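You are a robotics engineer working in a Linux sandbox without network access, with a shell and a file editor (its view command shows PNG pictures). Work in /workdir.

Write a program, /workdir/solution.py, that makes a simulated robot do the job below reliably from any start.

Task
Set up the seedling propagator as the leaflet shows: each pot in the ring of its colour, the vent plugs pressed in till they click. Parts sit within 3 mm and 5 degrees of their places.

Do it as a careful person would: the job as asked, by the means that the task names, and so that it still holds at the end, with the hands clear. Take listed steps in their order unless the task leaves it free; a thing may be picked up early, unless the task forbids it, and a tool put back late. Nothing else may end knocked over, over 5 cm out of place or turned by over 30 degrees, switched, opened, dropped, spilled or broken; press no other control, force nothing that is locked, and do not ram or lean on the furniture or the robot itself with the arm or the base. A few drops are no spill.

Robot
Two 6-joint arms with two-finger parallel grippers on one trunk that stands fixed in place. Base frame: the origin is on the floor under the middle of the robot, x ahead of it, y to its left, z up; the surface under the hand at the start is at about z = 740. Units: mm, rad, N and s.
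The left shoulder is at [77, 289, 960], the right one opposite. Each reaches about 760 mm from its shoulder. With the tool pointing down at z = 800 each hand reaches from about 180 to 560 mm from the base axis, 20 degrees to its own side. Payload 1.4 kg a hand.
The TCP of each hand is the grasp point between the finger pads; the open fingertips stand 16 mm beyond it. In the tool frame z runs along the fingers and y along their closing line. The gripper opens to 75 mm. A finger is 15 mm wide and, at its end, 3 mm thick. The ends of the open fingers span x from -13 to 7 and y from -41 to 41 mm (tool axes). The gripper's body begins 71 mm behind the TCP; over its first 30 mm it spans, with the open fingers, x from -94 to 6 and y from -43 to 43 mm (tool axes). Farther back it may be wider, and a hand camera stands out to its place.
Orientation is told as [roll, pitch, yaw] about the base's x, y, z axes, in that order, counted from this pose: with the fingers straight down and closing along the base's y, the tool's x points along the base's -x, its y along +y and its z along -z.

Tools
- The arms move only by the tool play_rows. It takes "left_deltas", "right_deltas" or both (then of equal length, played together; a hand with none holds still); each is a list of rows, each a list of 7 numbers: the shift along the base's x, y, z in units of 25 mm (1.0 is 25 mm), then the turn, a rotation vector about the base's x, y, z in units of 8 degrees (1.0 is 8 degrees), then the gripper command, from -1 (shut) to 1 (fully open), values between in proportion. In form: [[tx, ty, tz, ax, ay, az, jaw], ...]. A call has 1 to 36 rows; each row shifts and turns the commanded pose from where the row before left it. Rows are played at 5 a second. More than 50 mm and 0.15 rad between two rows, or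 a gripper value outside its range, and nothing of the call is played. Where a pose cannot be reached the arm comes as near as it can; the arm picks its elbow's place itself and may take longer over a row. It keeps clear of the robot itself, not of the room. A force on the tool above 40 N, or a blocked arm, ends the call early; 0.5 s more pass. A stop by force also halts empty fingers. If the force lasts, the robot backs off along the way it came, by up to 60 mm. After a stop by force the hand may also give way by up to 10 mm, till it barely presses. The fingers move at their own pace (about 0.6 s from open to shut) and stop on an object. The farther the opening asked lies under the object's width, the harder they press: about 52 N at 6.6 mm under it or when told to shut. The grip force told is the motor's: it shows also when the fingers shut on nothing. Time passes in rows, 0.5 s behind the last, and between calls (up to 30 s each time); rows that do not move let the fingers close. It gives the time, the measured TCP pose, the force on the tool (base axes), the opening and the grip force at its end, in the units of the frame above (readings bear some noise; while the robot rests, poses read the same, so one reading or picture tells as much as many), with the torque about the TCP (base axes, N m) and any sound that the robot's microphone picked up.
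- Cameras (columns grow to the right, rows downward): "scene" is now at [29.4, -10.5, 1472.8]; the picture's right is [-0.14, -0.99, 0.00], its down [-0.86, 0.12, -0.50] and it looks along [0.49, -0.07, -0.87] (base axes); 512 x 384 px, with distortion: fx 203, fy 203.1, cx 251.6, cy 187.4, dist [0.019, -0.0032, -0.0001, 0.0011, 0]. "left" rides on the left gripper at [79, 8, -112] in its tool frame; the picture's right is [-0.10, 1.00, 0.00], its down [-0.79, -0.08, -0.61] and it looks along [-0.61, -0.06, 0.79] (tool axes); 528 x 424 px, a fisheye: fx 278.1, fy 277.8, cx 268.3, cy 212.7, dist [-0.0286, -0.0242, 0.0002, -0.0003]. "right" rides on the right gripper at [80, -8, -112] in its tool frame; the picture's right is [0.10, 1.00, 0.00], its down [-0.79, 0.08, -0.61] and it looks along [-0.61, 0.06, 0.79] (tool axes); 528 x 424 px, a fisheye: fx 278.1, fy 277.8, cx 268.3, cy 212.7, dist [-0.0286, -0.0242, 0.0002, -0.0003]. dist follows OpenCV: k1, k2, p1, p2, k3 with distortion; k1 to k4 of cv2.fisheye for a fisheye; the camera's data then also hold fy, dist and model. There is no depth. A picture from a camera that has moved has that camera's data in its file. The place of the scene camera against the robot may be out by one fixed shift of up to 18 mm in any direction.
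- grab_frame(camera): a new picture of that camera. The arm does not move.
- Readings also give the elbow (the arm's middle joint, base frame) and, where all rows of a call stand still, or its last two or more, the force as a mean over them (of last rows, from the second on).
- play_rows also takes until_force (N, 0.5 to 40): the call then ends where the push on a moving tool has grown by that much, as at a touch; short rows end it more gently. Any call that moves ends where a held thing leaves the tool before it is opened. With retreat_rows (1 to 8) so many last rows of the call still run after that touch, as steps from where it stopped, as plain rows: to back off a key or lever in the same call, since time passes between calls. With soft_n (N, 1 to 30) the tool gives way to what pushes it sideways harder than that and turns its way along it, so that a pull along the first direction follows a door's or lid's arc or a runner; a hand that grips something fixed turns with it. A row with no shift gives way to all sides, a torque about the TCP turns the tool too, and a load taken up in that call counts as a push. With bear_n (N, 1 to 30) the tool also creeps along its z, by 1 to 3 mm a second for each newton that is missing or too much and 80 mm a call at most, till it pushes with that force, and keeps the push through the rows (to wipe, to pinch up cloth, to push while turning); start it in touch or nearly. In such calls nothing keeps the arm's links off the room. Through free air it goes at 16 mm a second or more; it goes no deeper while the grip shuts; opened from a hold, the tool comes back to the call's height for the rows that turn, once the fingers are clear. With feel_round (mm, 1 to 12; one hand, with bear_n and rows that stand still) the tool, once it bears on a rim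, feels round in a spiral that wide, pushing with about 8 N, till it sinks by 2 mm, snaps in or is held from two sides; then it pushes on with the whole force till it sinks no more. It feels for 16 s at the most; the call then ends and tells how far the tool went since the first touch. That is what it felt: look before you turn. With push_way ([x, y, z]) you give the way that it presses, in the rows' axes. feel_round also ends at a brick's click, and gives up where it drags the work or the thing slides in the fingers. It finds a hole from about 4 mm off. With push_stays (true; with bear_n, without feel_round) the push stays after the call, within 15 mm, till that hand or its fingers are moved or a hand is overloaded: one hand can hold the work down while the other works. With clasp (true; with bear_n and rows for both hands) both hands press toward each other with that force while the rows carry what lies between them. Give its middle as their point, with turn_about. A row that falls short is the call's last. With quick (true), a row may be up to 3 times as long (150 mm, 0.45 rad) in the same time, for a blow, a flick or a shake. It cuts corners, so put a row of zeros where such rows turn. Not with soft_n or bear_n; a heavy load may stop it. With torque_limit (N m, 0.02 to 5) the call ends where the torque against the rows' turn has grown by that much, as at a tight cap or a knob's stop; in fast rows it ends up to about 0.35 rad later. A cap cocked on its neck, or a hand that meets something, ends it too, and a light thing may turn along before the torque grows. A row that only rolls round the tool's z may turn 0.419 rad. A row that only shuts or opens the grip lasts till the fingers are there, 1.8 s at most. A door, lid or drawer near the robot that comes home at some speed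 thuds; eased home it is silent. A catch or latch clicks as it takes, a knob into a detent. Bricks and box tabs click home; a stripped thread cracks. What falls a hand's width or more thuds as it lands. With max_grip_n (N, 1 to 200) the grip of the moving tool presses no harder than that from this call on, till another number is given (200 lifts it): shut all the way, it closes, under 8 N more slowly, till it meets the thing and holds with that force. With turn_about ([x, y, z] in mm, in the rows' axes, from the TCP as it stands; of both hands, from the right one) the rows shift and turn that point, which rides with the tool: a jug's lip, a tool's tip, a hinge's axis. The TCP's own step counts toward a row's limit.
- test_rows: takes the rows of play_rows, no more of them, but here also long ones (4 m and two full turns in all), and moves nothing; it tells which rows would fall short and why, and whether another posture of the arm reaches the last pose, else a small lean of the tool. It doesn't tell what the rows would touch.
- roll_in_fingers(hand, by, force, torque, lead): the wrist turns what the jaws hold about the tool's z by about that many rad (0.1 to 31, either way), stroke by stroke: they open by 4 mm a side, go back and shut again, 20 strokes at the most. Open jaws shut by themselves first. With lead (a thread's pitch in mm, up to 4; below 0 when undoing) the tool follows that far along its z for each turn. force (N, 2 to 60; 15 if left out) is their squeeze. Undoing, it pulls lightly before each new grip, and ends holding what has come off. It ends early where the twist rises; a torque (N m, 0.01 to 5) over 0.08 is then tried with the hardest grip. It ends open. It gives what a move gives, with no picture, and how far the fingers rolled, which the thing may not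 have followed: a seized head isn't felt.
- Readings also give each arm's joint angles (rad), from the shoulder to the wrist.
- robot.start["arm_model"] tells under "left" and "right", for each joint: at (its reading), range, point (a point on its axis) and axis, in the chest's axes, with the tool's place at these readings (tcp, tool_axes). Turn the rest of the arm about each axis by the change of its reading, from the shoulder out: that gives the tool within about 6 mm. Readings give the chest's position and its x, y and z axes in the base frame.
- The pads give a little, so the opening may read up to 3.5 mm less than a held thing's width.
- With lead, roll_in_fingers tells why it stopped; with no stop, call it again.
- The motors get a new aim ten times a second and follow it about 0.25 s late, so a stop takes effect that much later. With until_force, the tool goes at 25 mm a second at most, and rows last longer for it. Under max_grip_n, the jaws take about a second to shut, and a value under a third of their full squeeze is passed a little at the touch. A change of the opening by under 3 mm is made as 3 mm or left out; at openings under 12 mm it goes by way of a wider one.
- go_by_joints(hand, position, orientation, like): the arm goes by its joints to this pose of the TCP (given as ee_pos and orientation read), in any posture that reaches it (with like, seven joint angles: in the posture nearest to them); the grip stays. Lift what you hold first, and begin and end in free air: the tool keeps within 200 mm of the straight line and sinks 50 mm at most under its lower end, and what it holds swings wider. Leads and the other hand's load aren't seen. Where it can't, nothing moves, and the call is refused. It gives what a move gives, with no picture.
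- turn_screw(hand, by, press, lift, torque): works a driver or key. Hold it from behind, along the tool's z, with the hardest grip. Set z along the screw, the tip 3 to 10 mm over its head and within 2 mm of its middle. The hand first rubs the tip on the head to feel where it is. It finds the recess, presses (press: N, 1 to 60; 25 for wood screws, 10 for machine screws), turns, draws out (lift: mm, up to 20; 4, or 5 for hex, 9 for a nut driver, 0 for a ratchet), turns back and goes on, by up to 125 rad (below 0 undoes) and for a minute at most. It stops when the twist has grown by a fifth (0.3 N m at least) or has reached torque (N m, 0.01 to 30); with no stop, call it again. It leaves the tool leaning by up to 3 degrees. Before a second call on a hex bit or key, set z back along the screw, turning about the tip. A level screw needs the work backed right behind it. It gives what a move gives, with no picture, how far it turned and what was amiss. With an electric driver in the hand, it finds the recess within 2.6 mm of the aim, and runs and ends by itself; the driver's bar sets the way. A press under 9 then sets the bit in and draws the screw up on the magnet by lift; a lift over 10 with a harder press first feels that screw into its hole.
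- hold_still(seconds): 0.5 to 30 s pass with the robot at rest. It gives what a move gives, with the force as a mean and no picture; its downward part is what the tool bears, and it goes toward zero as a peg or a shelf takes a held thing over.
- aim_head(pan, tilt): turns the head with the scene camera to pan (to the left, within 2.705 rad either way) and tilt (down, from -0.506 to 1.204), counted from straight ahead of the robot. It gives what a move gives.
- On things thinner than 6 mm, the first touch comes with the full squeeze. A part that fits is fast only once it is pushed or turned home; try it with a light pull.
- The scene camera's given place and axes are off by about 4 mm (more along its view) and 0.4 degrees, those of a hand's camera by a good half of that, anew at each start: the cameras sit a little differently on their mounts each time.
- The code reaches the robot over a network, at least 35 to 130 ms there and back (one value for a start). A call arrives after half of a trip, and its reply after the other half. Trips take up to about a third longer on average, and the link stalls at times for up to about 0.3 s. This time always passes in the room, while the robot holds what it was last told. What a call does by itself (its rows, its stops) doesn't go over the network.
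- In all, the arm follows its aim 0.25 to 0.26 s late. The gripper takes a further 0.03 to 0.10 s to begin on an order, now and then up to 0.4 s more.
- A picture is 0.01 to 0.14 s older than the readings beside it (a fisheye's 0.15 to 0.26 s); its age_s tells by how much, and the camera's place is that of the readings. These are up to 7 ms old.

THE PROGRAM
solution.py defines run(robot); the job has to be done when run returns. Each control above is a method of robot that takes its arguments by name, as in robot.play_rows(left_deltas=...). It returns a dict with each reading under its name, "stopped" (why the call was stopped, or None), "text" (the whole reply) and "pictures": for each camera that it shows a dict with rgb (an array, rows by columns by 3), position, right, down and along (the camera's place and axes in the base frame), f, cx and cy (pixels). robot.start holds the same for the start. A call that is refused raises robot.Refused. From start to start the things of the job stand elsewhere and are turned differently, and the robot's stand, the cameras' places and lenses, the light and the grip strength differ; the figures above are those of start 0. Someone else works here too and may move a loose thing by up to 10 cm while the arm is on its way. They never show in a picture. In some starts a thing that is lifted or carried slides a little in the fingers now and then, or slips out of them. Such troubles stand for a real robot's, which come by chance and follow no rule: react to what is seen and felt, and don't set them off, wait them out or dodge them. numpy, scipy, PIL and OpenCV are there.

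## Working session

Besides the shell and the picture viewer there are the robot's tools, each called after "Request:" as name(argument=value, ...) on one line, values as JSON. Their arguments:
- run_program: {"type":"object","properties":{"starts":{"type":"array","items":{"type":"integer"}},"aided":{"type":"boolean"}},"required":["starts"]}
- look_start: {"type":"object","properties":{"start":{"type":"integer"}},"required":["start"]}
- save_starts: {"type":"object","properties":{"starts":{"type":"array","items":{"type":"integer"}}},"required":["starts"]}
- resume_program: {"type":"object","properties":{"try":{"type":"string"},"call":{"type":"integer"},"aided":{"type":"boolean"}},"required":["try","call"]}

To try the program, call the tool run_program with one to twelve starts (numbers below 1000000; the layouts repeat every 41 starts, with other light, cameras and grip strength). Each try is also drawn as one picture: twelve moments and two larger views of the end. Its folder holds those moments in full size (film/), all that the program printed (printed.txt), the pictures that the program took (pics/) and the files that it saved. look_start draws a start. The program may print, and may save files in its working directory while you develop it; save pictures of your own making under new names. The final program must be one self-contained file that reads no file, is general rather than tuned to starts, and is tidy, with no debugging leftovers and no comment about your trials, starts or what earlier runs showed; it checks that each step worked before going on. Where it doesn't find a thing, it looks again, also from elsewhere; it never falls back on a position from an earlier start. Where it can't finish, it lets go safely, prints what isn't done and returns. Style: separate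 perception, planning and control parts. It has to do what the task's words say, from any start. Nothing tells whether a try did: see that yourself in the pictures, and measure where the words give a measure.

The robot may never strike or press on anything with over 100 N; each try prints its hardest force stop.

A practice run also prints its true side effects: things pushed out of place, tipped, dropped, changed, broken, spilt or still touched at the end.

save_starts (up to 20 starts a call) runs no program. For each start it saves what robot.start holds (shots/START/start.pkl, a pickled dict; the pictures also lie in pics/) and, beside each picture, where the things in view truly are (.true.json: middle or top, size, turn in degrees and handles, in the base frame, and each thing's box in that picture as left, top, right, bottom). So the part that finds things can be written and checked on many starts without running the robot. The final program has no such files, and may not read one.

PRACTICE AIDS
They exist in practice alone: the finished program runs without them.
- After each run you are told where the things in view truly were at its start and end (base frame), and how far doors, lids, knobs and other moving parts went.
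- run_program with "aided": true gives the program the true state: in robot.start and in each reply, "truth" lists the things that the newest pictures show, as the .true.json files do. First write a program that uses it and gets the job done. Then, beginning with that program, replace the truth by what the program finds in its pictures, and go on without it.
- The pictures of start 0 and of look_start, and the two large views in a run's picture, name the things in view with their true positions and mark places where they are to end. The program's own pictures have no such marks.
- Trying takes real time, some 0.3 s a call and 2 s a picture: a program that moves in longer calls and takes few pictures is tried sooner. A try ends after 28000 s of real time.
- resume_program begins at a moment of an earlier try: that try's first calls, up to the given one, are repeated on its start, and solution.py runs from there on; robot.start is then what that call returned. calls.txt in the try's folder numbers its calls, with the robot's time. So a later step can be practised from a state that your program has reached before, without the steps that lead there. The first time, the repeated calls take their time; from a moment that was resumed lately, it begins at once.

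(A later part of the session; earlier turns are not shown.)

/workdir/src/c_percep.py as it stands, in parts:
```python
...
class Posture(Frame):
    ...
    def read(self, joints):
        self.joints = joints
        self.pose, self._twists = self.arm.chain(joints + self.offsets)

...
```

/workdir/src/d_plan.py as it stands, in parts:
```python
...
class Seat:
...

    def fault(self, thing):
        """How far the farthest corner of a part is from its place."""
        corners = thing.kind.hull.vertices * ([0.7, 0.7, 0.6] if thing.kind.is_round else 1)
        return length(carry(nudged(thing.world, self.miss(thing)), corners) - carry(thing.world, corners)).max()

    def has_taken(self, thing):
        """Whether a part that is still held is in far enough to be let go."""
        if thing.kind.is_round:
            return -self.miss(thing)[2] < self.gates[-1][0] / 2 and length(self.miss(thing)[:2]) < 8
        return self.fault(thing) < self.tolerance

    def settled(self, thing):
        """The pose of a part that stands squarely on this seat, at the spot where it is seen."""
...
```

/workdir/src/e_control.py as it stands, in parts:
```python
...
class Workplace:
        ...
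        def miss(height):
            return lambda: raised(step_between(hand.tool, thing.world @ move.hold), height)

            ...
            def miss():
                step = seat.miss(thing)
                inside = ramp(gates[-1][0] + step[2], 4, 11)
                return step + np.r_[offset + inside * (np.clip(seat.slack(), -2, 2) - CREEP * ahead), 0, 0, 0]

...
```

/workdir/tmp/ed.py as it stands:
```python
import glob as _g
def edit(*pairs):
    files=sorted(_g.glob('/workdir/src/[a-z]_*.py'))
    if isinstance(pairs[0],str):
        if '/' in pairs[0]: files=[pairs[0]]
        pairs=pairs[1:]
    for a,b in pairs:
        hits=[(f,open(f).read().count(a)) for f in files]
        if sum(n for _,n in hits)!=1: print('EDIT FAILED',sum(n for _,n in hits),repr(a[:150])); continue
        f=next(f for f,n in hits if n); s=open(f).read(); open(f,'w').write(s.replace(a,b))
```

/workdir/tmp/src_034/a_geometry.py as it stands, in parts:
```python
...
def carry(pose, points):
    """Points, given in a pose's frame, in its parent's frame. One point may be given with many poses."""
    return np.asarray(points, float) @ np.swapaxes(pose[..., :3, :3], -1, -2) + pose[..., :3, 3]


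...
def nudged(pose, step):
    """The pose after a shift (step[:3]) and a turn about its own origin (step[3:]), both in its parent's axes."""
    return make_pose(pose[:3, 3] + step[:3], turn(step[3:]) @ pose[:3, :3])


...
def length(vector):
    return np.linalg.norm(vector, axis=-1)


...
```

Request:
run_program(starts=[129,136,148,181,186,134,169,145], aided=true)

```text
start 129: the program ran to its end; ended at 708 s after 432 calls; force stops 0; side effects: none; picture: runs/038_start129/film.png
truly, at the start (base frame, mm): green water tray middle [532.0, -111.0, 757.0], turned 149.0 degrees; grey pot rack middle [626.0, -439.0, 762.0], turned -177.0 degrees; clear dome middle [591.0, 134.0, 790.0], turned 92.0 degrees; orange seedling pot middle [386.0, -313.0, 774.0], turned -73.0 degrees; white seedling pot middle [457.0, -308.0, 773.0], turned 98.0 degrees; blue seedling pot middle [304.0, -176.0, 774.0], turned 174.0 degrees; yellow seedling pot middle [463.0, -387.0, 773.0], turned 57.0 degrees; black gauge tube middle [348.0, 13.0, 762.0], turned 14.0 degrees; orange float middle [271.0, 2.0, 773.0], turned 63.0 degrees; red vent plug middle [331.0, 113.0, 750.0], turned -22.0 degrees; red vent plug middle [310.0, 177.0, 750.0], turned 174.0 degrees; sealed seedling dish middle [345.0, 320.0, 748.0], turned 90.0 degrees; moss brick middle [465.0, 320.0, 748.0], turned -2.0 degrees; white seedling box right front ear middle [317.0, 413.0, 741.0], turned to -0.0 degrees (shut 90.0, open 0.0); white seedling box right side middle [406.0, 413.0, 741.0], turned to 0.0 degrees (shut 90.0, open 0.0); orange seal ring middle [425.0, -825.0, 742.0], turned 90.0 degrees
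truly, at the end (base frame, mm): green water tray middle [459.0, -86.0, 757.0], turned -150.0 degrees; grey pot rack middle [457.0, -86.0, 766.0], turned -150.0 degrees; clear dome middle [458.0, -85.0, 816.0], turned 30.0 degrees; orange seedling pot middle [491.0, -33.0, 778.0], turned -44.0 degrees; white seedling pot middle [396.0, -90.0, 777.0], turned 174.0 degrees; blue seedling pot middle [519.0, -81.0, 778.0], turned 114.0 degrees; yellow seedling pot middle [423.0, -138.0, 777.0], turned 43.0 degrees; black gauge tube middle [459.0, -86.0, 766.0], turned -90.0 degrees; orange float middle [459.0, -86.0, 781.0], turned 35.0 degrees; red vent plug middle [411.0, -113.0, 848.0], turned -66.0 degrees; red vent plug middle [506.0, -58.0, 848.0], turned 144.0 degrees; white seedling box right front ear middle [317.0, 413.0, 741.0], turned to -0.0 degrees (shut 90.0, open 0.0); white seedling box inner wall middle [272.0, 520.0, 741.0], turned to 0.0 degrees (shut 90.0, open 0.0); white seedling box wall top middle [295.0, 520.0, 741.0], turned to -0.0 degrees (shut 90.0, open 0.0); white seedling box front wall middle [319.0, 520.0, 741.0], turned to -0.0 degrees (shut 90.0, open 0.0); sealed seedling dish middle [345.0, 320.0, 748.0], turned 90.0 degrees
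truly, parts that move: white seedling box right front ear turns from 90 (shut) to 0 (open) degrees: -0 at the start, -0 to -0 on the way, -0 at the end; white seedling box right side turns from 90 (shut) to 0 (open) degrees: 0 at the start, 0 to 0 on the way, 0 at the end; white seedling box inner wall turns from 90 (shut) to 0 (open) degrees: 0 at the start, 0 to 0 on the way, 0 at the end; white seedling box wall top turns from 90 (shut) to 0 (open) degrees: -0 at the start, -0 to -0 on the way, -0 at the end; white seedling box front wall turns from 90 (shut) to 0 (open) degrees: -0 at the start, -0 to -0 on the way, -0 at the end; white seedling box right back ear turns from 90 (shut) to 0 (open) degrees: 0 at the start, 0 to 0 on the way, 0 at the end; white seedling box right lid wing turns from 90 (shut) to 0 (open) degrees: 0 at the start, 0 to 0 on the way, 0 at the end
The propagator is set up.

start 136: the program ran to its end; ended at 1022 s after 606 calls; force stops 0; side effects: none; picture: runs/038_start136/film.png
truly, at the start (base frame, mm): green water tray middle [469.0, -133.0, 757.0], turned -145.0 degrees; grey pot rack middle [700.0, -217.0, 762.0], turned -106.0 degrees; clear dome middle [624.0, 114.0, 790.0], turned 11.0 degrees; orange seedling pot middle [394.0, -462.0, 774.0], turned -4.0 degrees; white seedling pot middle [738.0, -369.0, 773.0], turned -36.0 degrees; blue seedling pot middle [460.0, -324.0, 774.0], turned -12.0 degrees; yellow seedling pot middle [559.0, -341.0, 773.0], turned 32.0 degrees; black gauge tube middle [407.0, 163.0, 762.0], turned 4.0 degrees; orange float middle [386.0, 34.0, 773.0], turned 74.0 degrees; red vent plug middle [456.0, 142.0, 750.0], turned 51.0 degrees; red vent plug middle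 [629.0, 2.0, 750.0], turned -148.0 degrees; white seedling box right front ear middle [417.0, 413.0, 741.0], turned to -0.0 degrees (shut 90.0, open 0.0); white seedling box inner wall middle [372.0, 520.0, 741.0], turned to 0.0 degrees (shut 90.0, open 0.0); white seedling box wall top middle [395.0, 520.0, 741.0], turned to -0.0 degrees (shut 90.0, open 0.0); white seedling box front wall middle [419.0, 520.0, 741.0], turned to -0.0 degrees (shut 90.0, open 0.0); sealed seedling dish middle [445.0, 320.0, 748.0], turned 90.0 degrees
truly, at the end (base frame, mm): green water tray middle [468.0, -133.0, 757.0], turned -145.0 degrees; grey pot rack middle [468.0, -132.0, 766.0], turned -145.0 degrees; clear dome middle [468.0, -133.0, 816.0], turned 35.0 degrees; orange seedling pot middle [499.0, -76.0, 778.0], turned 62.0 degrees; white seedling pot middle [407.0, -144.0, 777.0], turned 119.0 degrees; blue seedling pot middle [529.0, -122.0, 778.0], turned -37.0 degrees; yellow seedling pot middle [437.0, -185.0, 777.0], turned 38.0 degrees; black gauge tube middle [468.0, -132.0, 766.0], turned -84.0 degrees; orange float middle [469.0, -132.0, 781.0], turned 48.0 degrees; red vent plug middle [423.0, -165.0, 848.0], turned 27.0 degrees; red vent plug middle [513.0, -102.0, 848.0], turned -158.0 degrees; white seedling box inner wall middle [372.0, 520.0, 741.0], turned to 0.0 degrees (shut 90.0, open 0.0); white seedling box wall top middle [395.0, 520.0, 741.0], turned to -0.0 degrees (shut 90.0, open 0.0); white seedling box right front ear middle [417.0, 413.0, 741.0], turned to -0.0 degrees (shut 90.0, open 0.0); white seedling box front wall middle [419.0, 520.0, 741.0], turned to -0.0 degrees (shut 90.0, open 0.0); sealed seedling dish middle [445.0, 320.0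, 748.0], turned 90.0 degrees
truly, parts that move: white seedling box right front ear turns from 90 (shut) to 0 (open) degrees: -0 at the start, -0 to -0 on the way, -0 at the end; white seedling box inner wall turns from 90 (shut) to 0 (open) degrees: 0 at the start, 0 to 0 on the way, 0 at the end; white seedling box wall top turns from 90 (shut) to 0 (open) degrees: -0 at the start, -0 to -0 on the way, -0 at the end; white seedling box front wall turns from 90 (shut) to 0 (open) degrees: -0 at the start, -0 to -0 on the way, -0 at the end; white seedling box right side turns from 90 (shut) to 0 (open) degrees: 0 at the start, 0 to 0 on the way, 0 at the end; white seedling box right back ear turns from 90 (shut) to 0 (open) degrees: 0 at the start, 0 to 0 on the way, 0 at the end; white seedling box left front ear turns from 90 (shut) to 0 (open) degrees: -0 at the start, -0 to -0 on the way, -0 at the end; white seedling box back wall turns from 90 (shut) to 0 (open) degrees: -0 at the start, -0 to -0 on the way, -0 at the end
Trying again: the white pot is not where it was.
The propagator is set up.

start 148: the program ran to its end; ended at 694 s after 447 calls; force stops 0; side effects: none; picture: runs/038_start148/film.png
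truly, at the start (base frame, mm): green water tray middle [417.0, -79.0, 757.0], turned -96.0 degrees; grey pot rack middle [655.0, -131.0, 762.0], turned 107.0 degrees; clear dome middle [545.0, 217.0, 790.0], turned -68.0 degrees; orange seedling pot middle [537.0, -120.0, 774.0], turned 92.0 degrees; white seedling pot middle [496.0, -326.0, 773.0], turned -150.0 degrees; blue seedling pot middle [260.0, 37.0, 774.0], turned -134.0 degrees; yellow seedling pot middle [388.0, -323.0, 773.0], turned 102.0 degrees; black gauge tube middle [354.0, 119.0, 762.0], turned 31.0 degrees; orange float middle [322.0, 71.0, 773.0], turned 124.0 degrees; red vent plug middle [507.0, 367.0, 750.0], turned 13.0 degrees; red vent plug middle [619.0, 46.0, 750.0], turned -54.0 degrees; sealed seedling dish middle [395.0, 470.0, 748.0], turned 90.0 degrees; white seedling box right front ear middle [367.0, 563.0, 741.0], turned to -0.0 degrees (shut 90.0, open 0.0); white seedling box right side middle [456.0, 563.0, 741.0], turned to 0.0 degrees (shut 90.0, open 0.0); moss brick middle [515.0, 470.0, 748.0], turned -2.0 degrees; white seedling box inner wall middle [322.0, 670.0, 741.0], turned to 0.0 degrees (shut 90.0, open 0.0)
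truly, at the end (base frame, mm): green water tray middle [418.0, -80.0, 757.0], turned -96.0 degrees; grey pot rack middle [418.0, -80.0, 766.0], turned 84.0 degrees; clear dome middle [417.0, -80.0, 816.0], turned -96.0 degrees; orange seedling pot middle [440.0, -138.0, 778.0], turned 86.0 degrees; white seedling pot middle [452.0, -26.0, 777.0], turned -126.0 degrees; blue seedling pot middle [386.0, -134.0, 778.0], turned -169.0 degrees; yellow seedling pot middle [397.0, -21.0, 777.0], turned 140.0 degrees; black gauge tube middle [418.0, -81.0, 766.0], turned 54.0 degrees; orange float middle [419.0, -81.0, 781.0], turned 89.0 degrees; red vent plug middle [423.0, -26.0, 848.0], turned -38.0 degrees; red vent plug middle [412.0, -135.0, 848.0], turned -76.0 degrees; sealed seedling dish middle [395.0, 470.0, 748.0], turned 90.0 degrees; white seedling box right front ear middle [367.0, 563.0, 741.0], turned to -0.0 degrees (shut 90.0, open 0.0); white seedling box inner wall middle [322.0, 670.0, 741.0], turned to 0.0 degrees (shut 90.0, open 0.0); white seedling box right side middle [456.0, 563.0, 741.0], turned to 0.0 degrees (shut 90.0, open 0.0); white seedling box wall top middle [345.0, 670.0, 741.0], turned to -0.0 degrees (shut 90.0, open 0.0)
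truly, parts that move: white seedling box right front ear turns from 90 (shut) to 0 (open) degrees: -0 at the start, -0 to -0 on the way, -0 at the end; white seedling box right side turns from 90 (shut) to 0 (open) degrees: 0 at the start, 0 to 0 on the way, 0 at the end; white seedling box inner wall turns from 90 (shut) to 0 (open) degrees: 0 at the start, 0 to 0 on the way, 0 at the end; white seedling box wall top turns from 90 (shut) to 0 (open) degrees: -0 at the start, -0 to -0 on the way, -0 at the end; white seedling box right back ear turns from 90 (shut) to 0 (open) degrees: 0 at the start, 0 to 0 on the way, 0 at the end; white seedling box right lid wing turns from 90 (shut) to 0 (open) degrees: 0 at the start, 0 to 0 on the way, 0 at the end
The propagator is set up.

start 181: the program ran to its end; ended at 915 s after 508 calls; force stops 0; side effects: none; picture: runs/038_start181/film.png
truly, at the start (base frame, mm): green water tray middle [601.0, 8.0, 757.0], turned -94.0 degrees; grey pot rack middle [489.0, -468.0, 762.0], turned 114.0 degrees; clear dome middle [447.0, 164.0, 790.0], turned 87.0 degrees; orange seedling pot middle [326.0, -286.0, 774.0], turned 172.0 degrees; white seedling pot middle [506.0, -177.0, 773.0], turned -54.0 degrees; blue seedling pot middle [347.0, -441.0, 774.0], turned -26.0 degrees; yellow seedling pot middle [395.0, -293.0, 773.0], turned -94.0 degrees; black gauge tube middle [474.0, -94.0, 762.0], turned -84.0 degrees; orange float middle [434.0, -78.0, 773.0], turned 125.0 degrees; red vent plug middle [349.0, 72.0, 750.0], turned -8.0 degrees; red vent plug middle [296.0, 150.0, 750.0], turned 133.0 degrees; sealed seedling dish middle [345.0, 320.0, 748.0], turned 90.0 degrees; moss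 brick middle [465.0, 320.0, 748.0], turned -2.0 degrees; white seedling box right front ear middle [317.0, 413.0, 741.0], turned to -0.0 degrees (shut 90.0, open 0.0); white seedling box right side middle [406.0, 413.0, 741.0], turned to 0.0 degrees (shut 90.0, open 0.0); orange seal ring middle [425.0, -825.0, 742.0], turned 90.0 degrees
truly, at the end (base frame, mm): green water tray middle [600.0, 8.0, 757.0], turned -93.0 degrees; grey pot rack middle [600.0, 7.0, 766.0], turned 87.0 degrees; clear dome middle [600.0, 8.0, 816.0], turned 87.0 degrees; orange seedling pot middle [624.0, -50.0, 778.0], turned 153.0 degrees; white seedling pot middle [631.0, 60.0, 777.0], turned -72.0 degrees; blue seedling pot middle [570.0, -47.0, 778.0], turned 30.0 degrees; yellow seedling pot middle [575.0, 66.0, 777.0], turned -39.0 degrees; black gauge tube middle [600.0, 8.0, 766.0], turned -63.0 degrees; orange float middle [600.0, 8.0, 781.0], turned 137.0 degrees; red vent plug middle [603.0, 63.0, 848.0], turned 19.0 degrees; red vent plug middle [597.0, -46.0, 848.0], turned 85.0 degrees; white seedling box right front ear middle [317.0, 413.0, 741.0], turned to -0.0 degrees (shut 90.0, open 0.0); white seedling box inner wall middle [272.0, 520.0, 741.0], turned to 0.0 degrees (shut 90.0, open 0.0); white seedling box wall top middle [295.0, 520.0, 741.0], turned to -0.0 degrees (shut 90.0, open 0.0); white seedling box front wall middle [319.0, 520.0, 741.0], turned to -0.0 degrees (shut 90.0, open 0.0); sealed seedling dish middle [345.0, 320.0, 748.0], turned 90.0 degrees
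truly, parts that move: white seedling box right front ear turns from 90 (shut) to 0 (open) degrees: -0 at the start, -0 to -0 on the way, -0 at the end; white seedling box right side turns from 90 (shut) to 0 (open) degrees: 0 at the start, 0 to 0 on the way, 0 at the end; white seedling box inner wall turns from 90 (shut) to 0 (open) degrees: 0 at the start, 0 to 0 on the way, 0 at the end; white seedling box wall top turns from 90 (shut) to 0 (open) degrees: -0 at the start, -0 to -0 on the way, -0 at the end; white seedling box front wall turns from 90 (shut) to 0 (open) degrees: -0 at the start, -0 to -0 on the way, -0 at the end; white seedling box right back ear turns from 90 (shut) to 0 (open) degrees: 0 at the start, 0 to 0 on the way, 0 at the end; white seedling box right lid wing turns from 90 (shut) to 0 (open) degrees: 0 at the start, 0 to 0 on the way, 0 at the end
The propagator is set up.

start 186: the program ran to its end; ended at 937 s after 585 calls; force stops 0; side effects: none; picture: runs/038_start186/film.png
truly, at the start (base frame, mm): green water tray middle [439.0, -149.0, 757.0], turned -176.0 degrees; grey pot rack middle [666.0, -253.0, 762.0], turned 144.0 degrees; clear dome middle [577.0, 135.0, 790.0], turned -3.0 degrees; orange seedling pot middle [364.0, -430.0, 774.0], turned -60.0 degrees; white seedling pot middle [374.0, -336.0, 773.0], turned -46.0 degrees; blue seedling pot middle [445.0, -314.0, 774.0], turned -93.0 degrees; yellow seedling pot middle [640.0, -110.0, 773.0], turned 128.0 degrees; black gauge tube middle [381.0, 120.0, 762.0], turned 77.0 degrees; orange float middle [394.0, -5.0, 773.0], turned 83.0 degrees; red vent plug middle [436.0, 194.0, 750.0], turned 73.0 degrees; red vent plug middle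 [671.0, -20.0, 750.0], turned 93.0 degrees; sealed seedling dish middle [445.0, 370.0, 748.0], turned 90.0 degrees
truly, at the end (base frame, mm): green water tray middle [428.0, -140.0, 757.0], turned 121.0 degrees; grey pot rack middle [427.0, -140.0, 766.0], turned 120.0 degrees; clear dome middle [428.0, -140.0, 816.0], turned -60.0 degrees; orange seedling pot middle [479.0, -176.0, 778.0], turned -29.0 degrees; white seedling pot middle [423.0, -77.0, 777.0], turned -2.0 degrees; blue seedling pot middle [433.0, -201.0, 778.0], turned -78.0 degrees; yellow seedling pot middle [375.0, -105.0, 777.0], turned 144.0 degrees; black gauge tube middle [426.0, -140.0, 766.0], turned 50.0 degrees; orange float middle [426.0, -140.0, 781.0], turned 54.0 degrees; red vent plug middle [400.0, -93.0, 848.0], turned 42.0 degrees; red vent plug middle [456.0, -188.0, 848.0], turned 154.0 degrees; white seedling box right front ear middle [417.0, 463.0, 741.0], turned to -0.0 degrees (shut 90.0, open 0.0); white seedling box inner wall middle [372.0, 570.0, 741.0], turned to 0.0 degrees (shut 90.0, open 0.0); white seedling box wall top middle [395.0, 570.0, 741.0], turned to -0.0 degrees (shut 90.0, open 0.0); sealed seedling dish middle [445.0, 370.0, 748.0], turned 90.0 degrees; white seedling box front wall middle [419.0, 570.0, 741.0], turned to -0.0 degrees (shut 90.0, open 0.0)
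truly, parts that move: white seedling box right front ear turns from 90 (shut) to 0 (open) degrees: -0 at the start, -0 to -0 on the way, -0 at the end; white seedling box inner wall turns from 90 (shut) to 0 (open) degrees: 0 at the start, 0 to 0 on the way, 0 at the end; white seedling box wall top turns from 90 (shut) to 0 (open) degrees: -0 at the start, -0 to -0 on the way, -0 at the end; white seedling box front wall turns from 90 (shut) to 0 (open) degrees: -0 at the start, -0 to -0 on the way, -0 at the end; white seedling box right side turns from 90 (shut) to 0 (open) degrees: 0 at the start, 0 to 0 on the way, 0 at the end; white seedling box right back ear turns from 90 (shut) to 0 (open) degrees: 0 at the start, 0 to 0 on the way, 0 at the end; white seedling box right lid wing turns from 90 (shut) to 0 (open) degrees: 0 at the start, 0 to 0 on the way, 0 at the end
The propagator is set up.

start 134: the program ran to its end; ended at 819 s after 507 calls; force stops 0; side effects: none; picture: runs/038_start134/film.png
truly, at the start (base frame, mm): green water tray middle [356.0, -50.0, 757.0], turned -98.0 degrees; grey pot rack middle [519.0, -300.0, 762.0], turned 79.0 degrees; clear dome middle [412.0, 202.0, 790.0], turned -152.0 degrees; orange seedling pot middle [496.0, -10.0, 774.0], turned -53.0 degrees; white seedling pot middle [321.0, -306.0, 773.0], turned 144.0 degrees; blue seedling pot middle [236.0, -248.0, 774.0], turned -68.0 degrees; yellow seedling pot middle [229.0, -155.0, 773.0], turned 35.0 degrees; black gauge tube middle [230.0, 226.0, 762.0], turned -10.0 degrees; orange float middle [272.0, 114.0, 773.0], turned 87.0 degrees; red vent plug middle [219.0, 73.0, 750.0], turned 63.0 degrees; red vent plug middle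 [228.0, 297.0, 750.0], turned -137.0 degrees; sealed seedling dish middle [295.0, 420.0, 748.0], turned 90.0 degrees; moss brick middle [415.0, 420.0, 748.0], turned -2.0 degrees; white seedling box right side middle [356.0, 513.0, 741.0], turned to 0.0 degrees (shut 90.0, open 0.0); white seedling box right front ear middle [267.0, 513.0, 741.0], turned to -0.0 degrees (shut 90.0, open 0.0); white seedling box right back ear middle [443.0, 513.0, 741.0], turned to 0.0 degrees (shut 90.0, open 0.0)
truly, at the end (base frame, mm): green water tray middle [355.0, -50.0, 757.0], turned -98.0 degrees; grey pot rack middle [354.0, -50.0, 766.0], turned 82.0 degrees; clear dome middle [355.0, -49.0, 816.0], turned -98.0 degrees; orange seedling pot middle [373.0, -110.0, 778.0], turned -45.0 degrees; white seedling pot middle [389.0, 2.0, 777.0], turned 166.0 degrees; blue seedling pot middle [320.0, -101.0, 778.0], turned -120.0 degrees; yellow seedling pot middle [334.0, 10.0, 777.0], turned -3.0 degrees; black gauge tube middle [354.0, -50.0, 766.0], turned 22.0 degrees; orange float middle [354.0, -49.0, 781.0], turned 65.0 degrees; red vent plug middle [346.0, -104.0, 848.0], turned -21.0 degrees; red vent plug middle [363.0, 5.0, 848.0], turned -39.0 degrees; sealed seedling dish middle [295.0, 420.0, 748.0], turned 90.0 degrees; white seedling box right front ear middle [267.0, 513.0, 741.0], turned to -0.0 degrees (shut 90.0, open 0.0); white seedling box right side middle [356.0, 513.0, 741.0], turned to 0.0 degrees (shut 90.0, open 0.0); moss brick middle [415.0, 420.0, 748.0], turned -2.0 degrees; white seedling box inner wall middle [222.0, 620.0, 741.0], turned to 0.0 degrees (shut 90.0, open 0.0)
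truly, parts that move: white seedling box right side turns from 90 (shut) to 0 (open) degrees: 0 at the start, 0 to 0 on the way, 0 at the end; white seedling box right front ear turns from 90 (shut) to 0 (open) degrees: -0 at the start, -0 to -0 on the way, -0 at the end; white seedling box right back ear turns from 90 (shut) to 0 (open) degrees: 0 at the start, 0 to 0 on the way, 0 at the end; white seedling box inner wall turns from 90 (shut) to 0 (open) degrees: 0 at the start, 0 to 0 on the way, 0 at the end; white seedling box right lid wing turns from 90 (shut) to 0 (open) degrees: 0 at the start, 0 to 0 on the way, 0 at the end
The propagator is set up.

start 169: the program ran to its end; ended at 1453 s after 978 calls; force stops 0; side effects: none; picture: runs/038_start169/film.png
truly, at the start (base frame, mm): green water tray middle [650.0, -119.0, 757.0], turned -158.0 degrees; grey pot rack middle [711.0, -406.0, 762.0], turned 153.0 degrees; clear dome middle [705.0, 143.0, 790.0], turned -133.0 degrees; orange seedling pot middle [488.0, -72.0, 774.0], turned -84.0 degrees; white seedling pot middle [483.0, -211.0, 773.0], turned -56.0 degrees; blue seedling pot middle [441.0, -292.0, 774.0], turned 50.0 degrees; yellow seedling pot middle [504.0, -390.0, 773.0], turned -51.0 degrees; black gauge tube middle [398.0, -42.0, 762.0], turned 74.0 degrees; orange float middle [472.0, 71.0, 773.0], turned 74.0 degrees; red vent plug middle [546.0, 54.0, 750.0], turned 151.0 degrees; red vent plug middle [530.0, 125.0, 750.0], turned -13.0 degrees; white seedling box inner wall middle [422.0, 520.0, 741.0], turned to 0.0 degrees (shut 90.0, open 0.0); white seedling box wall top middle [445.0, 520.0, 741.0], turned to -0.0 degrees (shut 90.0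, open 0.0); white seedling box right front ear middle [467.0, 413.0, 741.0], turned to -0.0 degrees (shut 90.0, open 0.0); white seedling box front wall middle [469.0, 520.0, 741.0], turned to -0.0 degrees (shut 90.0, open 0.0); sealed seedling dish middle [495.0, 320.0, 748.0], turned 90.0 degrees
truly, at the end (base frame, mm): green water tray middle [607.0, -188.0, 757.0], turned -88.0 degrees; grey pot rack middle [606.0, -189.0, 766.0], turned -88.0 degrees; clear dome middle [608.0, -189.0, 816.0], turned -88.0 degrees; orange seedling pot middle [578.0, -134.0, 778.0], turned -83.0 degrees; white seedling pot middle [581.0, -245.0, 777.0], turned -116.0 degrees; blue seedling pot middle [631.0, -132.0, 778.0], turned 50.0 degrees; yellow seedling pot middle [635.0, -244.0, 777.0], turned -65.0 degrees; black gauge tube middle [606.0, -190.0, 766.0], turned 53.0 degrees; orange float middle [607.0, -190.0, 781.0], turned 76.0 degrees; red vent plug middle [610.0, -244.0, 848.0], turned 136.0 degrees; red vent plug middle [606.0, -134.0, 848.0], turned -56.0 degrees; white seedling box inner wall middle [422.0, 520.0, 741.0], turned to 0.0 degrees (shut 90.0, open 0.0); white seedling box wall top middle [445.0, 520.0, 741.0], turned to -0.0 degrees (shut 90.0, open 0.0); white seedling box right front ear middle [467.0, 413.0, 741.0], turned to -0.0 degrees (shut 90.0, open 0.0); white seedling box front wall middle [469.0, 520.0, 741.0], turned to -0.0 degrees (shut 90.0, open 0.0); sealed seedling dish middle [495.0, 320.0, 748.0], turned 90.0 degrees
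truly, parts that move: white seedling box inner wall turns from 90 (shut) to 0 (open) degrees: 0 at the start, 0 to 0 on the way, 0 at the end; white seedling box wall top turns from 90 (shut) to 0 (open) degrees: -0 at the start, -0 to -0 on the way, -0 at the end; white seedling box right front ear turns from 90 (shut) to 0 (open) degrees: -0 at the start, -0 to -0 on the way, -0 at the end; white seedling box front wall turns from 90 (shut) to 0 (open) degrees: -0 at the start, -0 to -0 on the way, -0 at the end; white seedling box right side turns from 90 (shut) to 0 (open) degrees: 0 at the start, 0 to 0 on the way, 0 at the end; white seedling box right back ear turns from 90 (shut) to 0 (open) degrees: 0 at the start, 0 to 0 on the way, 0 at the end; white seedling box right lid wing turns from 90 (shut) to 0 (open) degrees: 0 at the start, 0 to 0 on the way, 0 at the end
Trying again: the rack does not go in.
Trying again: the tray is not where it was.
Trying again: the rack cannot be put down as it is held.
The propagator is set up.

start 145: the program ran to its end; ended at 802 s after 501 calls; force stops 0; side effects: none; picture: runs/038_start145/film.png
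truly, at the start (base frame, mm): green water tray middle [439.0, -149.0, 757.0], turned -176.0 degrees; grey pot rack middle [666.0, -253.0, 762.0], turned 144.0 degrees; clear dome middle [577.0, 135.0, 790.0], turned -3.0 degrees; orange seedling pot middle [364.0, -430.0, 774.0], turned -60.0 degrees; white seedling pot middle [374.0, -336.0, 773.0], turned -46.0 degrees; blue seedling pot middle [445.0, -314.0, 774.0], turned -93.0 degrees; yellow seedling pot middle [640.0, -110.0, 773.0], turned 128.0 degrees; black gauge tube middle [381.0, 120.0, 762.0], turned 77.0 degrees; orange float middle [394.0, -5.0, 773.0], turned 83.0 degrees; red vent plug middle [436.0, 194.0, 750.0], turned 73.0 degrees; red vent plug middle [671.0, -20.0, 750.0], turned 93.0 degrees; sealed seedling dish middle [445.0, 370.0, 748.0], turned 90.0 degrees; moss brick middle [565.0, 370.0, 748.0], turned -2.0 degrees; white seedling box right front ear middle [417.0, 463.0, 741.0], turned to -0.0 degrees (shut 90.0, open 0.0)
truly, at the end (base frame, mm): green water tray middle [429.0, -139.0, 757.0], turned 121.0 degrees; grey pot rack middle [429.0, -139.0, 766.0], turned 120.0 degrees; clear dome middle [429.0, -138.0, 816.0], turned -59.0 degrees; orange seedling pot middle [481.0, -174.0, 778.0], turned -44.0 degrees; white seedling pot middle [425.0, -75.0, 777.0], turned -15.0 degrees; blue seedling pot middle [434.0, -201.0, 778.0], turned -92.0 degrees; yellow seedling pot middle [377.0, -105.0, 777.0], turned 143.0 degrees; black gauge tube middle [429.0, -140.0, 766.0], turned 49.0 degrees; orange float middle [429.0, -140.0, 781.0], turned 55.0 degrees; red vent plug middle [401.0, -91.0, 848.0], turned 29.0 degrees; red vent plug middle [457.0, -185.0, 848.0],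 turned 153.0 degrees; white seedling box right front ear middle [417.0, 463.0, 741.0], turned to -0.0 degrees (shut 90.0, open 0.0); white seedling box inner wall middle [372.0, 570.0, 741.0], turned to 0.0 degrees (shut 90.0, open 0.0); white seedling box wall top middle [395.0, 570.0, 741.0], turned to -0.0 degrees (shut 90.0, open 0.0); sealed seedling dish middle [445.0, 370.0, 748.0], turned 90.0 degrees; white seedling box front wall middle [419.0, 570.0, 741.0], turned to -0.0 degrees (shut 90.0, open 0.0)
truly, parts that move: white seedling box right front ear turns from 90 (shut) to 0 (open) degrees: -0 at the start, -0 to -0 on the way, -0 at the end; white seedling box inner wall turns from 90 (shut) to 0 (open) degrees: 0 at the start, 0 to 0 on the way, 0 at the end; white seedling box wall top turns from 90 (shut) to 0 (open) degrees: -0 at the start, -0 to -0 on the way, -0 at the end; white seedling box front wall turns from 90 (shut) to 0 (open) degrees: -0 at the start, -0 to -0 on the way, -0 at the end; white seedling box right side turns from 90 (shut) to 0 (open) degrees: 0 at the start, 0 to 0 on the way, 0 at the end; white seedling box right back ear turns from 90 (shut) to 0 (open) degrees: 0 at the start, 0 to 0 on the way, 0 at the end; white seedling box right lid wing turns from 90 (shut) to 0 (open) degrees: 0 at the start, 0 to 0 on the way, 0 at the end
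The propagator is set up.
```

```bash
cd /workdir && export OMP_NUM_THREADS=1 OPENBLAS_NUM_THREADS=1; python tmp/final.py 038; python tmp/sum.py 038
```

```text
038_start129 rack 2.0 dome 1.4 tube 2.0/0.0 t0 float 0.0/0.0 t0 y 1.2/1.2 t0 w 1.2/1.2 t0 b 0.4/2.0 t0 o 1.9/3.4 t0
038_start134 rack 1.0 dome 1.0 tube 0.0/1.0 t0 float 1.0/1.4 t0 y 1.3/2.2 t0 w 0.6/0.6 t0 b 0.9/0.8 t0 o 0.8/1.2 t0
038_start136 rack 1.0 dome 0.0 tube 0.0/1.0 t0 float 1.0/1.4 t0 y 1.4/2.3 t0 w 2.0/1.1 t0 b 0.4/1.1 t0 o 1.9/2.8 t0
038_start145 rack 0.0 dome 1.0 tube 1.0/1.0 t0 float 0.0/1.0 t0 y 1.2/0.1 t0 w 2.1/2.7 t0 b 0.4/0.7 t0 o 0.6/0.9 t0
038_start148 rack 0.0 dome 1.0 tube 1.0/1.0 t0 float 1.0/1.4 t0 y 0.5/0.5 t0 w 1.7/1.7 t0 b 1.3/1.3 t0 o 1.1/1.1 t0
038_start169 rack 1.4 dome 1.4 tube 1.0/2.2 t0 float 1.0/2.0 t0 y 0.1/1.4 t0 w 0.9/1.0 t0 b 0.1/1.4 t0 o 0.9/1.0 t0
038_start181 rack 1.0 dome 0.0 tube 1.0/0.0 t0 float 0.0/0.0 t0 y 1.9/1.2 t0 w 1.9/2.7 t0 b 0.5/0.5 t0 o 0.3/0.7 t0
038_start186 rack 1.0 dome 0.0 tube 1.0/2.0 t0 float 0.0/2.0 t0 y 0.6/1.4 t0 w 1.2/1.3 t0 b 1.7/1.1 t0 o 1.2/2.1 t0
038_start129 
    58 tray r10/10(6.5)> r2.62 
   127 rack r26/25(4.0) ... d1.64 r1.85 ok 
   184 tube r22/10(0.3) . d0.6 r0.69 ok 
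   228 float r12/10(0.0) .. d1.3 r1.29 ok 
   283 orange pot r42/10(0.2) .. d2.76 r2.83 ok 
   337 white pot r42/10(0.2) . d2.01 r1.76 ok 
   382 yellow pot r42/10(0.2) . d0.3 r1.08 ok 
   428 blue pot r42/10(0.2) . d1.31 r0.71 ok S:rack 
   493 dome l13/25(0.7) ... d1.28 r1.25 ok 
   576 plug r28/10(0.0) . d0.9 P6 r0.69 ok 
   634 plug r28/15(0.2) .... d1.01 P12 r0.91 ok S:dome END 707.6
038_start134 
    60 rack r7/15(0.1) ..... d4.92 ... d4.94 . d5.23 .. d1.93 r2.26 ok 
   189 tube l22/-5(2.1) .... d1.28 r1.74 ok 
   284 float r12/10(0.0) ... d1.42 r1.04 ok 
   354 orange pot r42/15(0.1) . d1.94 r2.15 ok 
   403 yellow pot r42/-5(1.1) .. d2.1 r2.28 ok 
   450 white pot r42/10(0.2) .. d0.98 r0.9 ok 
   503 blue pot r42/0(0.7) . d1.65 r1.19 ok S:rack 
   569 dome l13/10(0.1) ..... d1.13 r2.74 ok 
   655 plug r28/-10(2.1) ... d1.34 P9 r0.57 ok 
   725 plug l28/-10(1.4) ... d0.97 P9 r0.92 ok S:dome END 819.2
038_start136 
   142 rack r7/35(3.0) ..... d3.95 .. d1.35 r1.44 ok 
   257 tube r22/25(1.6) RF49/0.83/t3 .. d1.51 r1.78 ok 
   326 float r12/10(0.0) . d1.06 r1.08 ok 
   383 orange pot r42/10(0.2) .. d1.61 r1.66 ok 
   436 yellow pot r42/10(0.2) .. d1.19 r1.28 ok 
   485 blue pot r42/10(0.2) . d1.02 r2.29 ok 
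   539 white pot r42/50(8.1)> AGAIN [the white pot is not where it was] S:white 
   566 white pot r42/50(9.4)> AGAIN r2.57 
   610 white pot r42/10(0.3) .. d2.61 r1.66 S:white ok S:rack 
   695 dome r47/60(11.4)> AGAIN r2.79 
   755 dome r47/10(0.0) .... d1.63 r1.76 ok 
   833 plug r28/30(1.6) . d3.06 P12 r2.78 ok 
   888 plug l28/45(6.5)> RF43/0.75/t14 r4.94 
   946 plug r28/15(0.3) . d0.89 P12 r1.04 ok S:dome END 1022.0
038_start145 
    58 tray r10/10(43.8)> r2.35 
   124 rack r26/35(5.1)> r1.79 
   166 rack r7/10(0.2) .. d1.44 r1.28 ok 
   226 tube r22/20(0.6) ... d1.48 r1.6 ok 
   279 float r12/10(0.0) . d2.81 r2.23 ok 
   320 yellow pot r42/35(3.3) . d3.46 r4.31 ok 
   374 blue pot r42/10(0.2) . d2.84 r3.08 ok 
   419 white pot r42/10(0.2) ... d3.31 r3.32 ok 
   472 orange pot r42/10(0.2) . d1.19 r2.18 ok S:rack 
   525 dome l47/30(2.4) ... d0.76 r0.9 ok 
   611 plug l28/20(0.3) .. d0.6 P9 r1.24 ok 
   662 plug r28/50(9.2)> AGAIN r4.91 
   728 plug r28/10(0.1) ... d1.57 P9 r0.79 ok S:dome END 801.5
038_start148 
    55 rack r7/25(0.8) ... d6.3 ... d1.69 r1.13 ok 
   163 tube r22/10(0.3) .... d1.25 r1.18 ok 
   239 float r12/10(0.0) . d1.53 r1.05 ok 
   285 blue pot r42/10(0.2) . d0.49 r0.77 ok 
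   327 yellow pot r42/10(0.2) . d2.59 r2.7 ok 
   371 white pot r42/10(0.2) . d1.44 r1.94 ok 
   415 orange pot r42/10(0.2) . d1.01 r1.16 ok S:rack 
   477 dome l13/25(0.8) ... d1.39 r1.11 ok 
   549 plug l28/15(0.1) .... d0.7 P12 r0.93 ok 
   619 plug l28/35(2.8) .. d1.64 P12 r1.13 ok S:dome END 693.5
038_start169 
    56 tray r10/20(26.4)> r1.94 
   140 rack r26/50(17.8)> r2.8 S:dome 
   194 rack r7/45(7.2) ... d6.89 .... d4.46 ... d8.9 .... d3.65 .... d4.22 .... d3.55 .... d3.25 .... d3.93 [the rack does not go in] r2.49 
   520 rack r26/30(4.9) AGAIN [the tray is not where it was] r5.14 
   594 rack r26/35(7.4) [the rack cannot be put down as it is held] r2.3 
   628 rack r26/40(9.9)> r5.13 
   667 rack r7/35(4.2) .. d2.93 r1.77 ok 
   733 tube r22/20(0.9) .. d1.5 r1.49 ok 
   789 float r12/25(0.7) . d1.03 r1.35 ok 
   841 blue pot r42/30(1.7) .. d1.49 r1.1 ok 
   896 white pot r42/15(0.3) .. d1.06 r1.7 ok 
   944 yellow pot r42/25(1.1) . d1.33 r1.11 ok 
   994 orange pot r42/20(0.5) . d1.9 r1.14 ok S:rack 
  1049 plug l28/20(3.4)> r0.99 
  1092 plug l28/20(3.5)> r1.63 
  1130 dome l13/55(10.2)> AGAIN r2.04 S:dome 
  1192 dome r13/25(1.1) ... d6.99 . d1.7 r2.33 ok 
  1276 plug r28/25(0.9) . d1.25 P12 r0.9 ok 
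  1334 plug l28/20(4.8)> r2.49 
  1382 plug r28/30(1.5) . d1.62 P9 r1.9 ok S:dome END 1452.8
038_start181 
    58 rack r7/35(2.8) .. d2.31 r1.33 ok 
   142 tube l22/35(3.0) .... d2.99 r1.94 ok 
   219 float l12/35(2.5) ... d1.18 r1.75 ok 
   292 white pot l42/40(5.1) .... d3.62 r4.2 ok 
   402 orange pot r42/35(3.7) .. d2.37 r4.07 ok 
   477 yellow pot r42/10(4.0)> r1.5 
   514 yellow pot l42/25(0.9) . d1.61 r1.36 ok 
   578 blue pot r42/25(1.0) RF79/0.88/t1 .. d2.18 r1.68 ok S:rack 
   660 dome l13/40(4.2) ... d1.02 r1.46 ok 
   733 plug l28/35(2.5) ... d2.21 P9 r1.54 ok 
   810 plug r28/35(2.8) .. d1.81 P12 r1.05 ok S:dome END 914.6
038_start186 
    61 tray r10/10(42.5)> r2.79 
   136 rack r26/35(4.7)> r1.91 
   175 rack r7/15(0.1) .... d2.45 r1.92 ok 
   238 tube r22/20(0.5) ... d0.94 r1.18 ok 
   298 float r12/10(0.0) .... d2.55 r2.3 ok 
   366 yellow pot r42/35(3.0) . d2.98 r2.68 ok 
   422 blue pot r42/10(0.2) .. d3.03 r3.13 ok 
   465 white pot r42/10(0.2) . d2.06 r2.94 ok 
   511 orange pot r42/10(0.2) ... d2.46 r1.87 ok S:rack 
   581 dome l47/30(2.3) ..... d1.05 r1.42 ok 
   673 plug l28/20(0.3) .... d5.29 ... d0.39 P9 r1.35 ok 
   787 plug r28/50(8.6)> RF48/0.79/t0 r2.74 
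   844 plug r28/10(0.0) ... d6.31 .. d1.23 P9 r0.42 ok S:dome END 936.8
```

```bash
cd /workdir && grep "MOVE" runs/038_start169/dbg.txt | head -8 | cut -c1-150; awk '$1>190 && $1<600' runs/038_start169/dbg.txt | grep -B1 -A1 "entered\|down \[\|MISHAP\|released" | grep -v "^--\|lower" | cut -c1-150 | head -70
```

```text
  55.7 MOVE tray right w 10 tilt 20 cost 26.43 from [ 652. -122.  740.] to [ 606. -196.  740.] skew 0 cpu 34
 140.0 MOVE rack right w 26 tilt 50 cost 17.77 from [ 711. -411.  740.] to [ 678. -376.  740.] skew 0 cpu 37
 193.7 MOVE rack right w 7 tilt 45 cost 7.16 from [ 680. -375.  741.] to [ 604. -196.  745.] skew 0 cpu 41
 520.5 MOVE rack right w 26 tilt 30 cost 4.93 from [ 662. -377.  740.] to [ 606. -191.  744.] skew 0 cpu 59
 593.6 MOVE rack right w 26 tilt 35 cost 7.4 from [ 683. -377.  740.] to [ 607. -191.  744.] skew 0 cpu 63
 628.3 MOVE rack right w 26 tilt 40 cost 9.88 from [ 660. -414.  739.] to [ 678. -394.  740.] skew 0 cpu 65
 667.0 MOVE rack right w 7 tilt 35 cost 4.18 from [ 683. -396.  740.] to [ 607. -193.  744.] skew 0 cpu 68
 733.0 MOVE tube right w 22 tilt 20 cost 0.89 from [398. -43. 740.] to [ 608. -191.  744.] skew 0 cpu 74
 231.7 align [ 0.3 -0.4  0. ][ 0.8 -1.5  0.3]
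 233.6 entered [ 0.1 -0.1  1.9][ 0.1  0.3 -0.1] [0.9 0.6 0.2]
 244.3 align [-0.2 -0.7  0.2][ 0.1 -0.3 -0. ]
 246.4 entered [-2.1 -0.9 -0.5][-1.2  2.6 -0.3] [0.2 1.5 0. ]
 250.3   #38 m4 rack 172/0.68 e[-1.3 -2.3 -0.5]y-0.9t0.7/1 tray 224/0.43 e[-2.8 -1.1  0.4]y-1.1t0.1/0
 250.3 down [-4.5  0.  -4.2][-0.6  0.2 -0.1] fault 6.89 [0.8 0.  0.3]
 255.5   #39 m4 rack 173/0.72 e[-2.  -2.2 -0.2]y-1.3t0.2/0 tray 240/0.52 e[-2.2 -1.   0.3]y-1.1t0.1/0
 266.3 align [ 0.3 -0.8 -0.1][-0.1  0.2 -0.1]
 270.9 entered [-2.4  0.8 -3.7][-3.3  2.7 -0.5] [ 0.5  0.9 -0.6]
 275.3   #43 m6 rack 117/0.65 e[-1.6 -2.3  0.4]y-1.1t0.8/0 tray 252/0.68 e[-2.7  0.   0.2]y-1.0t0.1/0
 275.3 down [-2.4  3.4 -0.1][0.  0.8 0.2] fault 4.46 [-1.9  0.1  0.6]
 284.4   #44 m7 rack 157/0.74 e[-1.6 -2.6 -0.3]y-0.6t1.8/2 tray 228/0.60 e[-2.5 -0.1  0.2]y-1.0t0.1/0
 298.2 align [-0.2  0.2  0.4][ 1.5 -1.4  0.1]
 300.4 entered [-1.9 -0.7 -1. ][-0.7  1.4 -0. ] [ 1.2  0.3 -0.2]
 304.0   #47 m4 rack 135/0.64 e[-1.4 -1.6 -0.7]y-0.4t2.3/2 tray 202/0.52 e[-2.1 -3.2  0.2]y-0.9t0.1/0
 304.0 down [-2.2 -4.3 -3.1][-1.9  1.5 -0.6] fault 8.9 [-0.8  1.2  1.3]
 313.3   #48 m7 rack 213/0.76 e[-1.  -2.9  0.1]y-1.1t1.7/2 tray 221/0.77 e[-2.3 -3.   0.2]y-0.9t0.1/0
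 336.1 align [-1.2  1.9 -0.1][ 1.5 -0.5  0.5]
 345.5 entered [0.6 0.4 1. ][-0.9  1.2 -0.2] [1.5 0.  0.1]
 348.2   #52 m9 rack 117/0.61 e[-0.6 -2.9  0.6]y-0.9t0.6/0 tray 245/0.68 e[-2.3 -2.3  0.2]y-0.8t0.1/0
 348.2 down [-2.9  1.6 -0.4][0.2 0.6 0.1] fault 3.65 [-1.1  0.2  0.3]
 355.7   #53 m6 rack 161/0.71 e[-1.  -2.   0.8]y-1.1t1.6/2 tray 222/0.66 e[-1.3 -2.1  0.2]y-0.8t0.1/0
 374.8 align [-0.2 -0.9  0.3][ 0.9 -0.9 -0.1]
 384.1 entered [-1.4 -0.7 -0.9][-1.9  1.9 -0.5] [0.9 0.5 0.3]
 388.2   #57 m10 rack 123/0.71 e[-1.3 -2.4  0.5]y-0.6t1.0/1 tray 245/0.63 e[-1.8 -3.8  0.2]y-0.7t0.1/0
 388.2 down [-2.9  0.3 -1.3][-0.7  0.8 -0.1] fault 4.22 [0.  0.6 2.1]
 397.1   #58 m7 rack 164/0.71 e[-1.3 -2.9  0.3]y-0.8t1.2/1 tray 224/0.60 e[-1.6 -3.9  0.2]y-0.6t0.1/0
 411.3 align [-1.6  0.1 -0.8][ 0.7 -0.4  0.2]
 415.8 entered [-1.7 -1.  -1.2][-2.1  1.8 -0.5] [1.5 0.2 0.4]
 419.9   #62 m6 rack 123/0.70 e[-0.3 -2.6  0.3]y-0.4t0.8/1 tray 246/0.68 e[-1.7 -2.6  0.2]y-0.5t0.1/0
 419.9 down [-2.6  0.8 -1.1][-0.5  0.6 -0.1] fault 3.55 [0.6 0.2 1. ]
 428.9   #63 m7 rack 188/0.34 e[-0.1 -3.4  1.5]y-1.0t2.3/4 tray 225/0.76 e[-1.7 -2.3  0.2]y-0.5t0.1/0
 451.4 align [-0.9  0.3  0.2][ 1.9 -1.3  0.3]
 460.6 entered [-0.6  0.5  0.9][-0.1  0.4 -0.1] [0.6 0.4 0.7]
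 463.2   #67 m9 rack 126/0.70 e[-0.7 -2.7  0.6]y-0.1t0.5/1 tray 249/0.66 e[-0.  -2.8  0.1]y-0.5t0.1/0
 463.2 down [ 1.9 -0.2 -1.5][-0.2 -0.4 -0.4] fault 3.25 [-1.1 -1.3  1.2]
 473.0   #68 m7 rack 184/0.64 e[-0.3 -3.   0.4]y-0.9t2.5/2 tray 199/0.58 e[ 0.4 -3.8  0.1]y-0.4t0.1/0
 487.4 align [-0.7  0.4 -0.2][ 0.1 -0.1  0.1]
 491.7 entered [-0.9 -1.6 -1.7][-3.1 -0.5 -0.5] [-1.1 -0.3 -1.1]
 495.5   #72 m6 rack 116/0.59 e[ 0.1 -2.6  0. ]y-1.1t0.6/0 tray 239/0.64 e[-2.3 -3.6  0.1]y-1.2t0.1/0
 495.5 down [-3.6 -0.   0.1][-0.2  0.7 -0.1] fault 3.93 [-0.9  0.2 -0.9]
 497.1 MISHAP the rack does not go in
 507.7   #73 m4 rack 440/0.38 e[-1.3 -6.4 -0.1]y-0.2t0.5/2 tray 183/0.62 e[-2.1 -3.6  0.1]y-1.2t0.1/0
 520.5   #75 m3 rack 424/0.85 e[-2.3 -4.4  0. ]y-0.4t0.4/0 tray 156/0.59 e[-1.3 -2.9  0.1]y-1.0t0.1/0
 520.5 released [-1.5  0.5 -0. ][0.4 0.  0.4] fault 2.49
 520.5 MOVE rack right w 26 tilt 30 cost 4.93 from [ 662. -377.  740.] to [ 606. -191.  744.] skew 0 cpu 59
 563.3   #82 m1 rack 468/0.94 e[-1.1 -2.8 -1. ]y-0.3t0.4/0 tray 0/0.00 e[-0.1 -3.3  0.1]y-1.0t0.1/0
 563.3 MISHAP the tray is not where it was
 575.0   #83 m3 rack 468/0.93 e[-1.7 -4.2 -0.8]y-0.4t0.7/1 tray 315/0.86 e[ 0.4 -3.7  0.1]y-1.1t0.1/0
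 593.6   #85 m3 rack 368/0.99 e[-2.2 -4.3 -0.2]y-1.2t0.1/0 tray 285/0.85 e[ 0.1 -3.3  0.1]y-1.1t0.1/0
 593.6 released [-4.6  1.3  0.2][ 0.  -0.1  0.2] fault 5.14
 593.6 MOVE rack right w 26 tilt 35 cost 7.4 from [ 683. -377.  740.] to [ 607. -191.  744.] skew 0 cpu 63
```

```bash
cd /workdir && export OMP_NUM_THREADS=1 OPENBLAS_NUM_THREADS=1 && cat > tmp/e.py <<'EOF'
exec(open('tmp/ed.py').read())
edit(
('''    def fault(self, thing):
        """How far the farthest corner of a part is from its place."""
        corners = thing.kind.hull.vertices * ([0.7, 0.7, 0.6] if thing.kind.is_round else 1)
        return length(carry(nudged(thing.world, self.miss(thing)), corners) - carry(thing.world, corners)).max()
''','''    def fault(self, thing, weights=1.0):
        """How far the farthest corner of a part is from its place."""
        corners = thing.kind.hull.vertices * ([0.7, 0.7, 0.6] if thing.kind.is_round else 1)
        ways = carry(nudged(thing.world, self.miss(thing)), corners) - carry(thing.world, corners)
        return length(ways * weights).max()
'''),
('''        """Whether a part that is still held is in far enough to be let go."""''','''        """Whether a part that is still held is in far enough to be let go. Its height tells most about that."""'''),
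('''        return self.fault(thing) < self.tolerance

''','''        return self.fault(thing, [0.5, 0.5, 1]) < 0.9 * self.tolerance

'''))
EOF
python tmp/e.py; cat tmp/slips.py | head -30; python tmp/slips.py 2>&1 | tail -50
```

```text
import glob,re,pickle,numpy as np
n=0
for d in sorted(glob.glob('runs/0[1-9]*')):
    try: T=open(d+'/dbg.txt').read().splitlines()
    except: continue
    if not any('END' in l for l in T[-2:]): continue
    n+=1; last=None
    for i,l in enumerate(T):
        if ' MOVE ' in l: mv=l
        if ' closed ' in l: last=float(l.split()[0])
        if 'STOPPED' in l and 'left the tool' in l or ('MISHAP' in l and 'slipped' in l):
            t=float(l.split()[0]); m=re.search(r'MOVE (.*) (left|right) w (\d+) tilt (\S+).*from \[(.*?)\] to \[(.*?)\]',mv)
            rel=[x for x in T[i:i+40] if 'relocated' in x][:1]
            print(d[5:],m[1],m[4],f'{t-last:.1f}s',m[5],'->',m[6],rel[0].split('relocated')[1] if rel else '')
print(n,'runs')
017_start1 orange pot 40 2.4s  683. -244.  740. ->  502. -137.  744. 
023_start1 yellow pot 35 4.3s  656. -155.  740. ->  575. -250.  744. 
023_start14 dome 15 2.5s 574. 244. 740. -> 461.  92. 740. 
023_start14 dome 15 4.2s 571. 245. 740. -> 461.  92. 740. 
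023_start5 yellow pot 25 2.8s  503. -394.  740. ->  626. -254.  745. 
028_start0 rack 15 2.0s  478. -240.  740. -> 465.  22. 744. 
028_start0 white pot 25 9.3s  301. -336.  740. -> 500.  77. 744.  white pot [ 409.6 -234.4  755.2]
028_start0 white pot -41 11.1s  410. -234.  755. ->  418. -142.  740.  white pot [ 393.1 -182.8  755.2]
028_start0 orange pot 15 2.1s  282. -409.  740. -> 491. -35. 744. 
029_start48 rack 15 4.0s  491. -312.  740. -> 493. -20. 744. 
029_start50 dome 25 4.7s 543. 309. 740. -> 486. -23. 766. 
029_start70 white pot 10 4.2s  358. -515.  740. ->  483. -244.  744. 
029_start70 blue pot 10 1.7s  253. -403.  740. ->  428. -134.  744.  blue pot [ 226.8 -393.9  755.2]
030_start3 white pot 45 14.9s 541. 105. 740. ->  301. -232.  771.  blue pot [ 257.5 -299.9  740. ]
030_start3 tube 85 13.4s 320. 202. 751. -> 301. 200. 751.  tube [203.  214.6 750.9]
030_start3 tube -80 6.9s 293. 186. 751. -> 319. 164. 751. 
030_start3 tube 10 8.4s 258. 215. 739. -> 363.  29. 744. 
032_start3 orange pot -10 2.8s 221. -32. 740. -> 337.  65. 744.  orange pot [222.8 -38.3 755.2]
032_start3 plug 60 8.3s  386. -145.  754. ->  319. -196.  754.  plug [423.3 -91.1 740. ]
034_start86 dome 15 3.8s 362. 226. 740. ->  357. -120.  766. 
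034_start88 dome 25 5.5s 590. 134. 740. -> 462. -88. 766. 
98 runs
```

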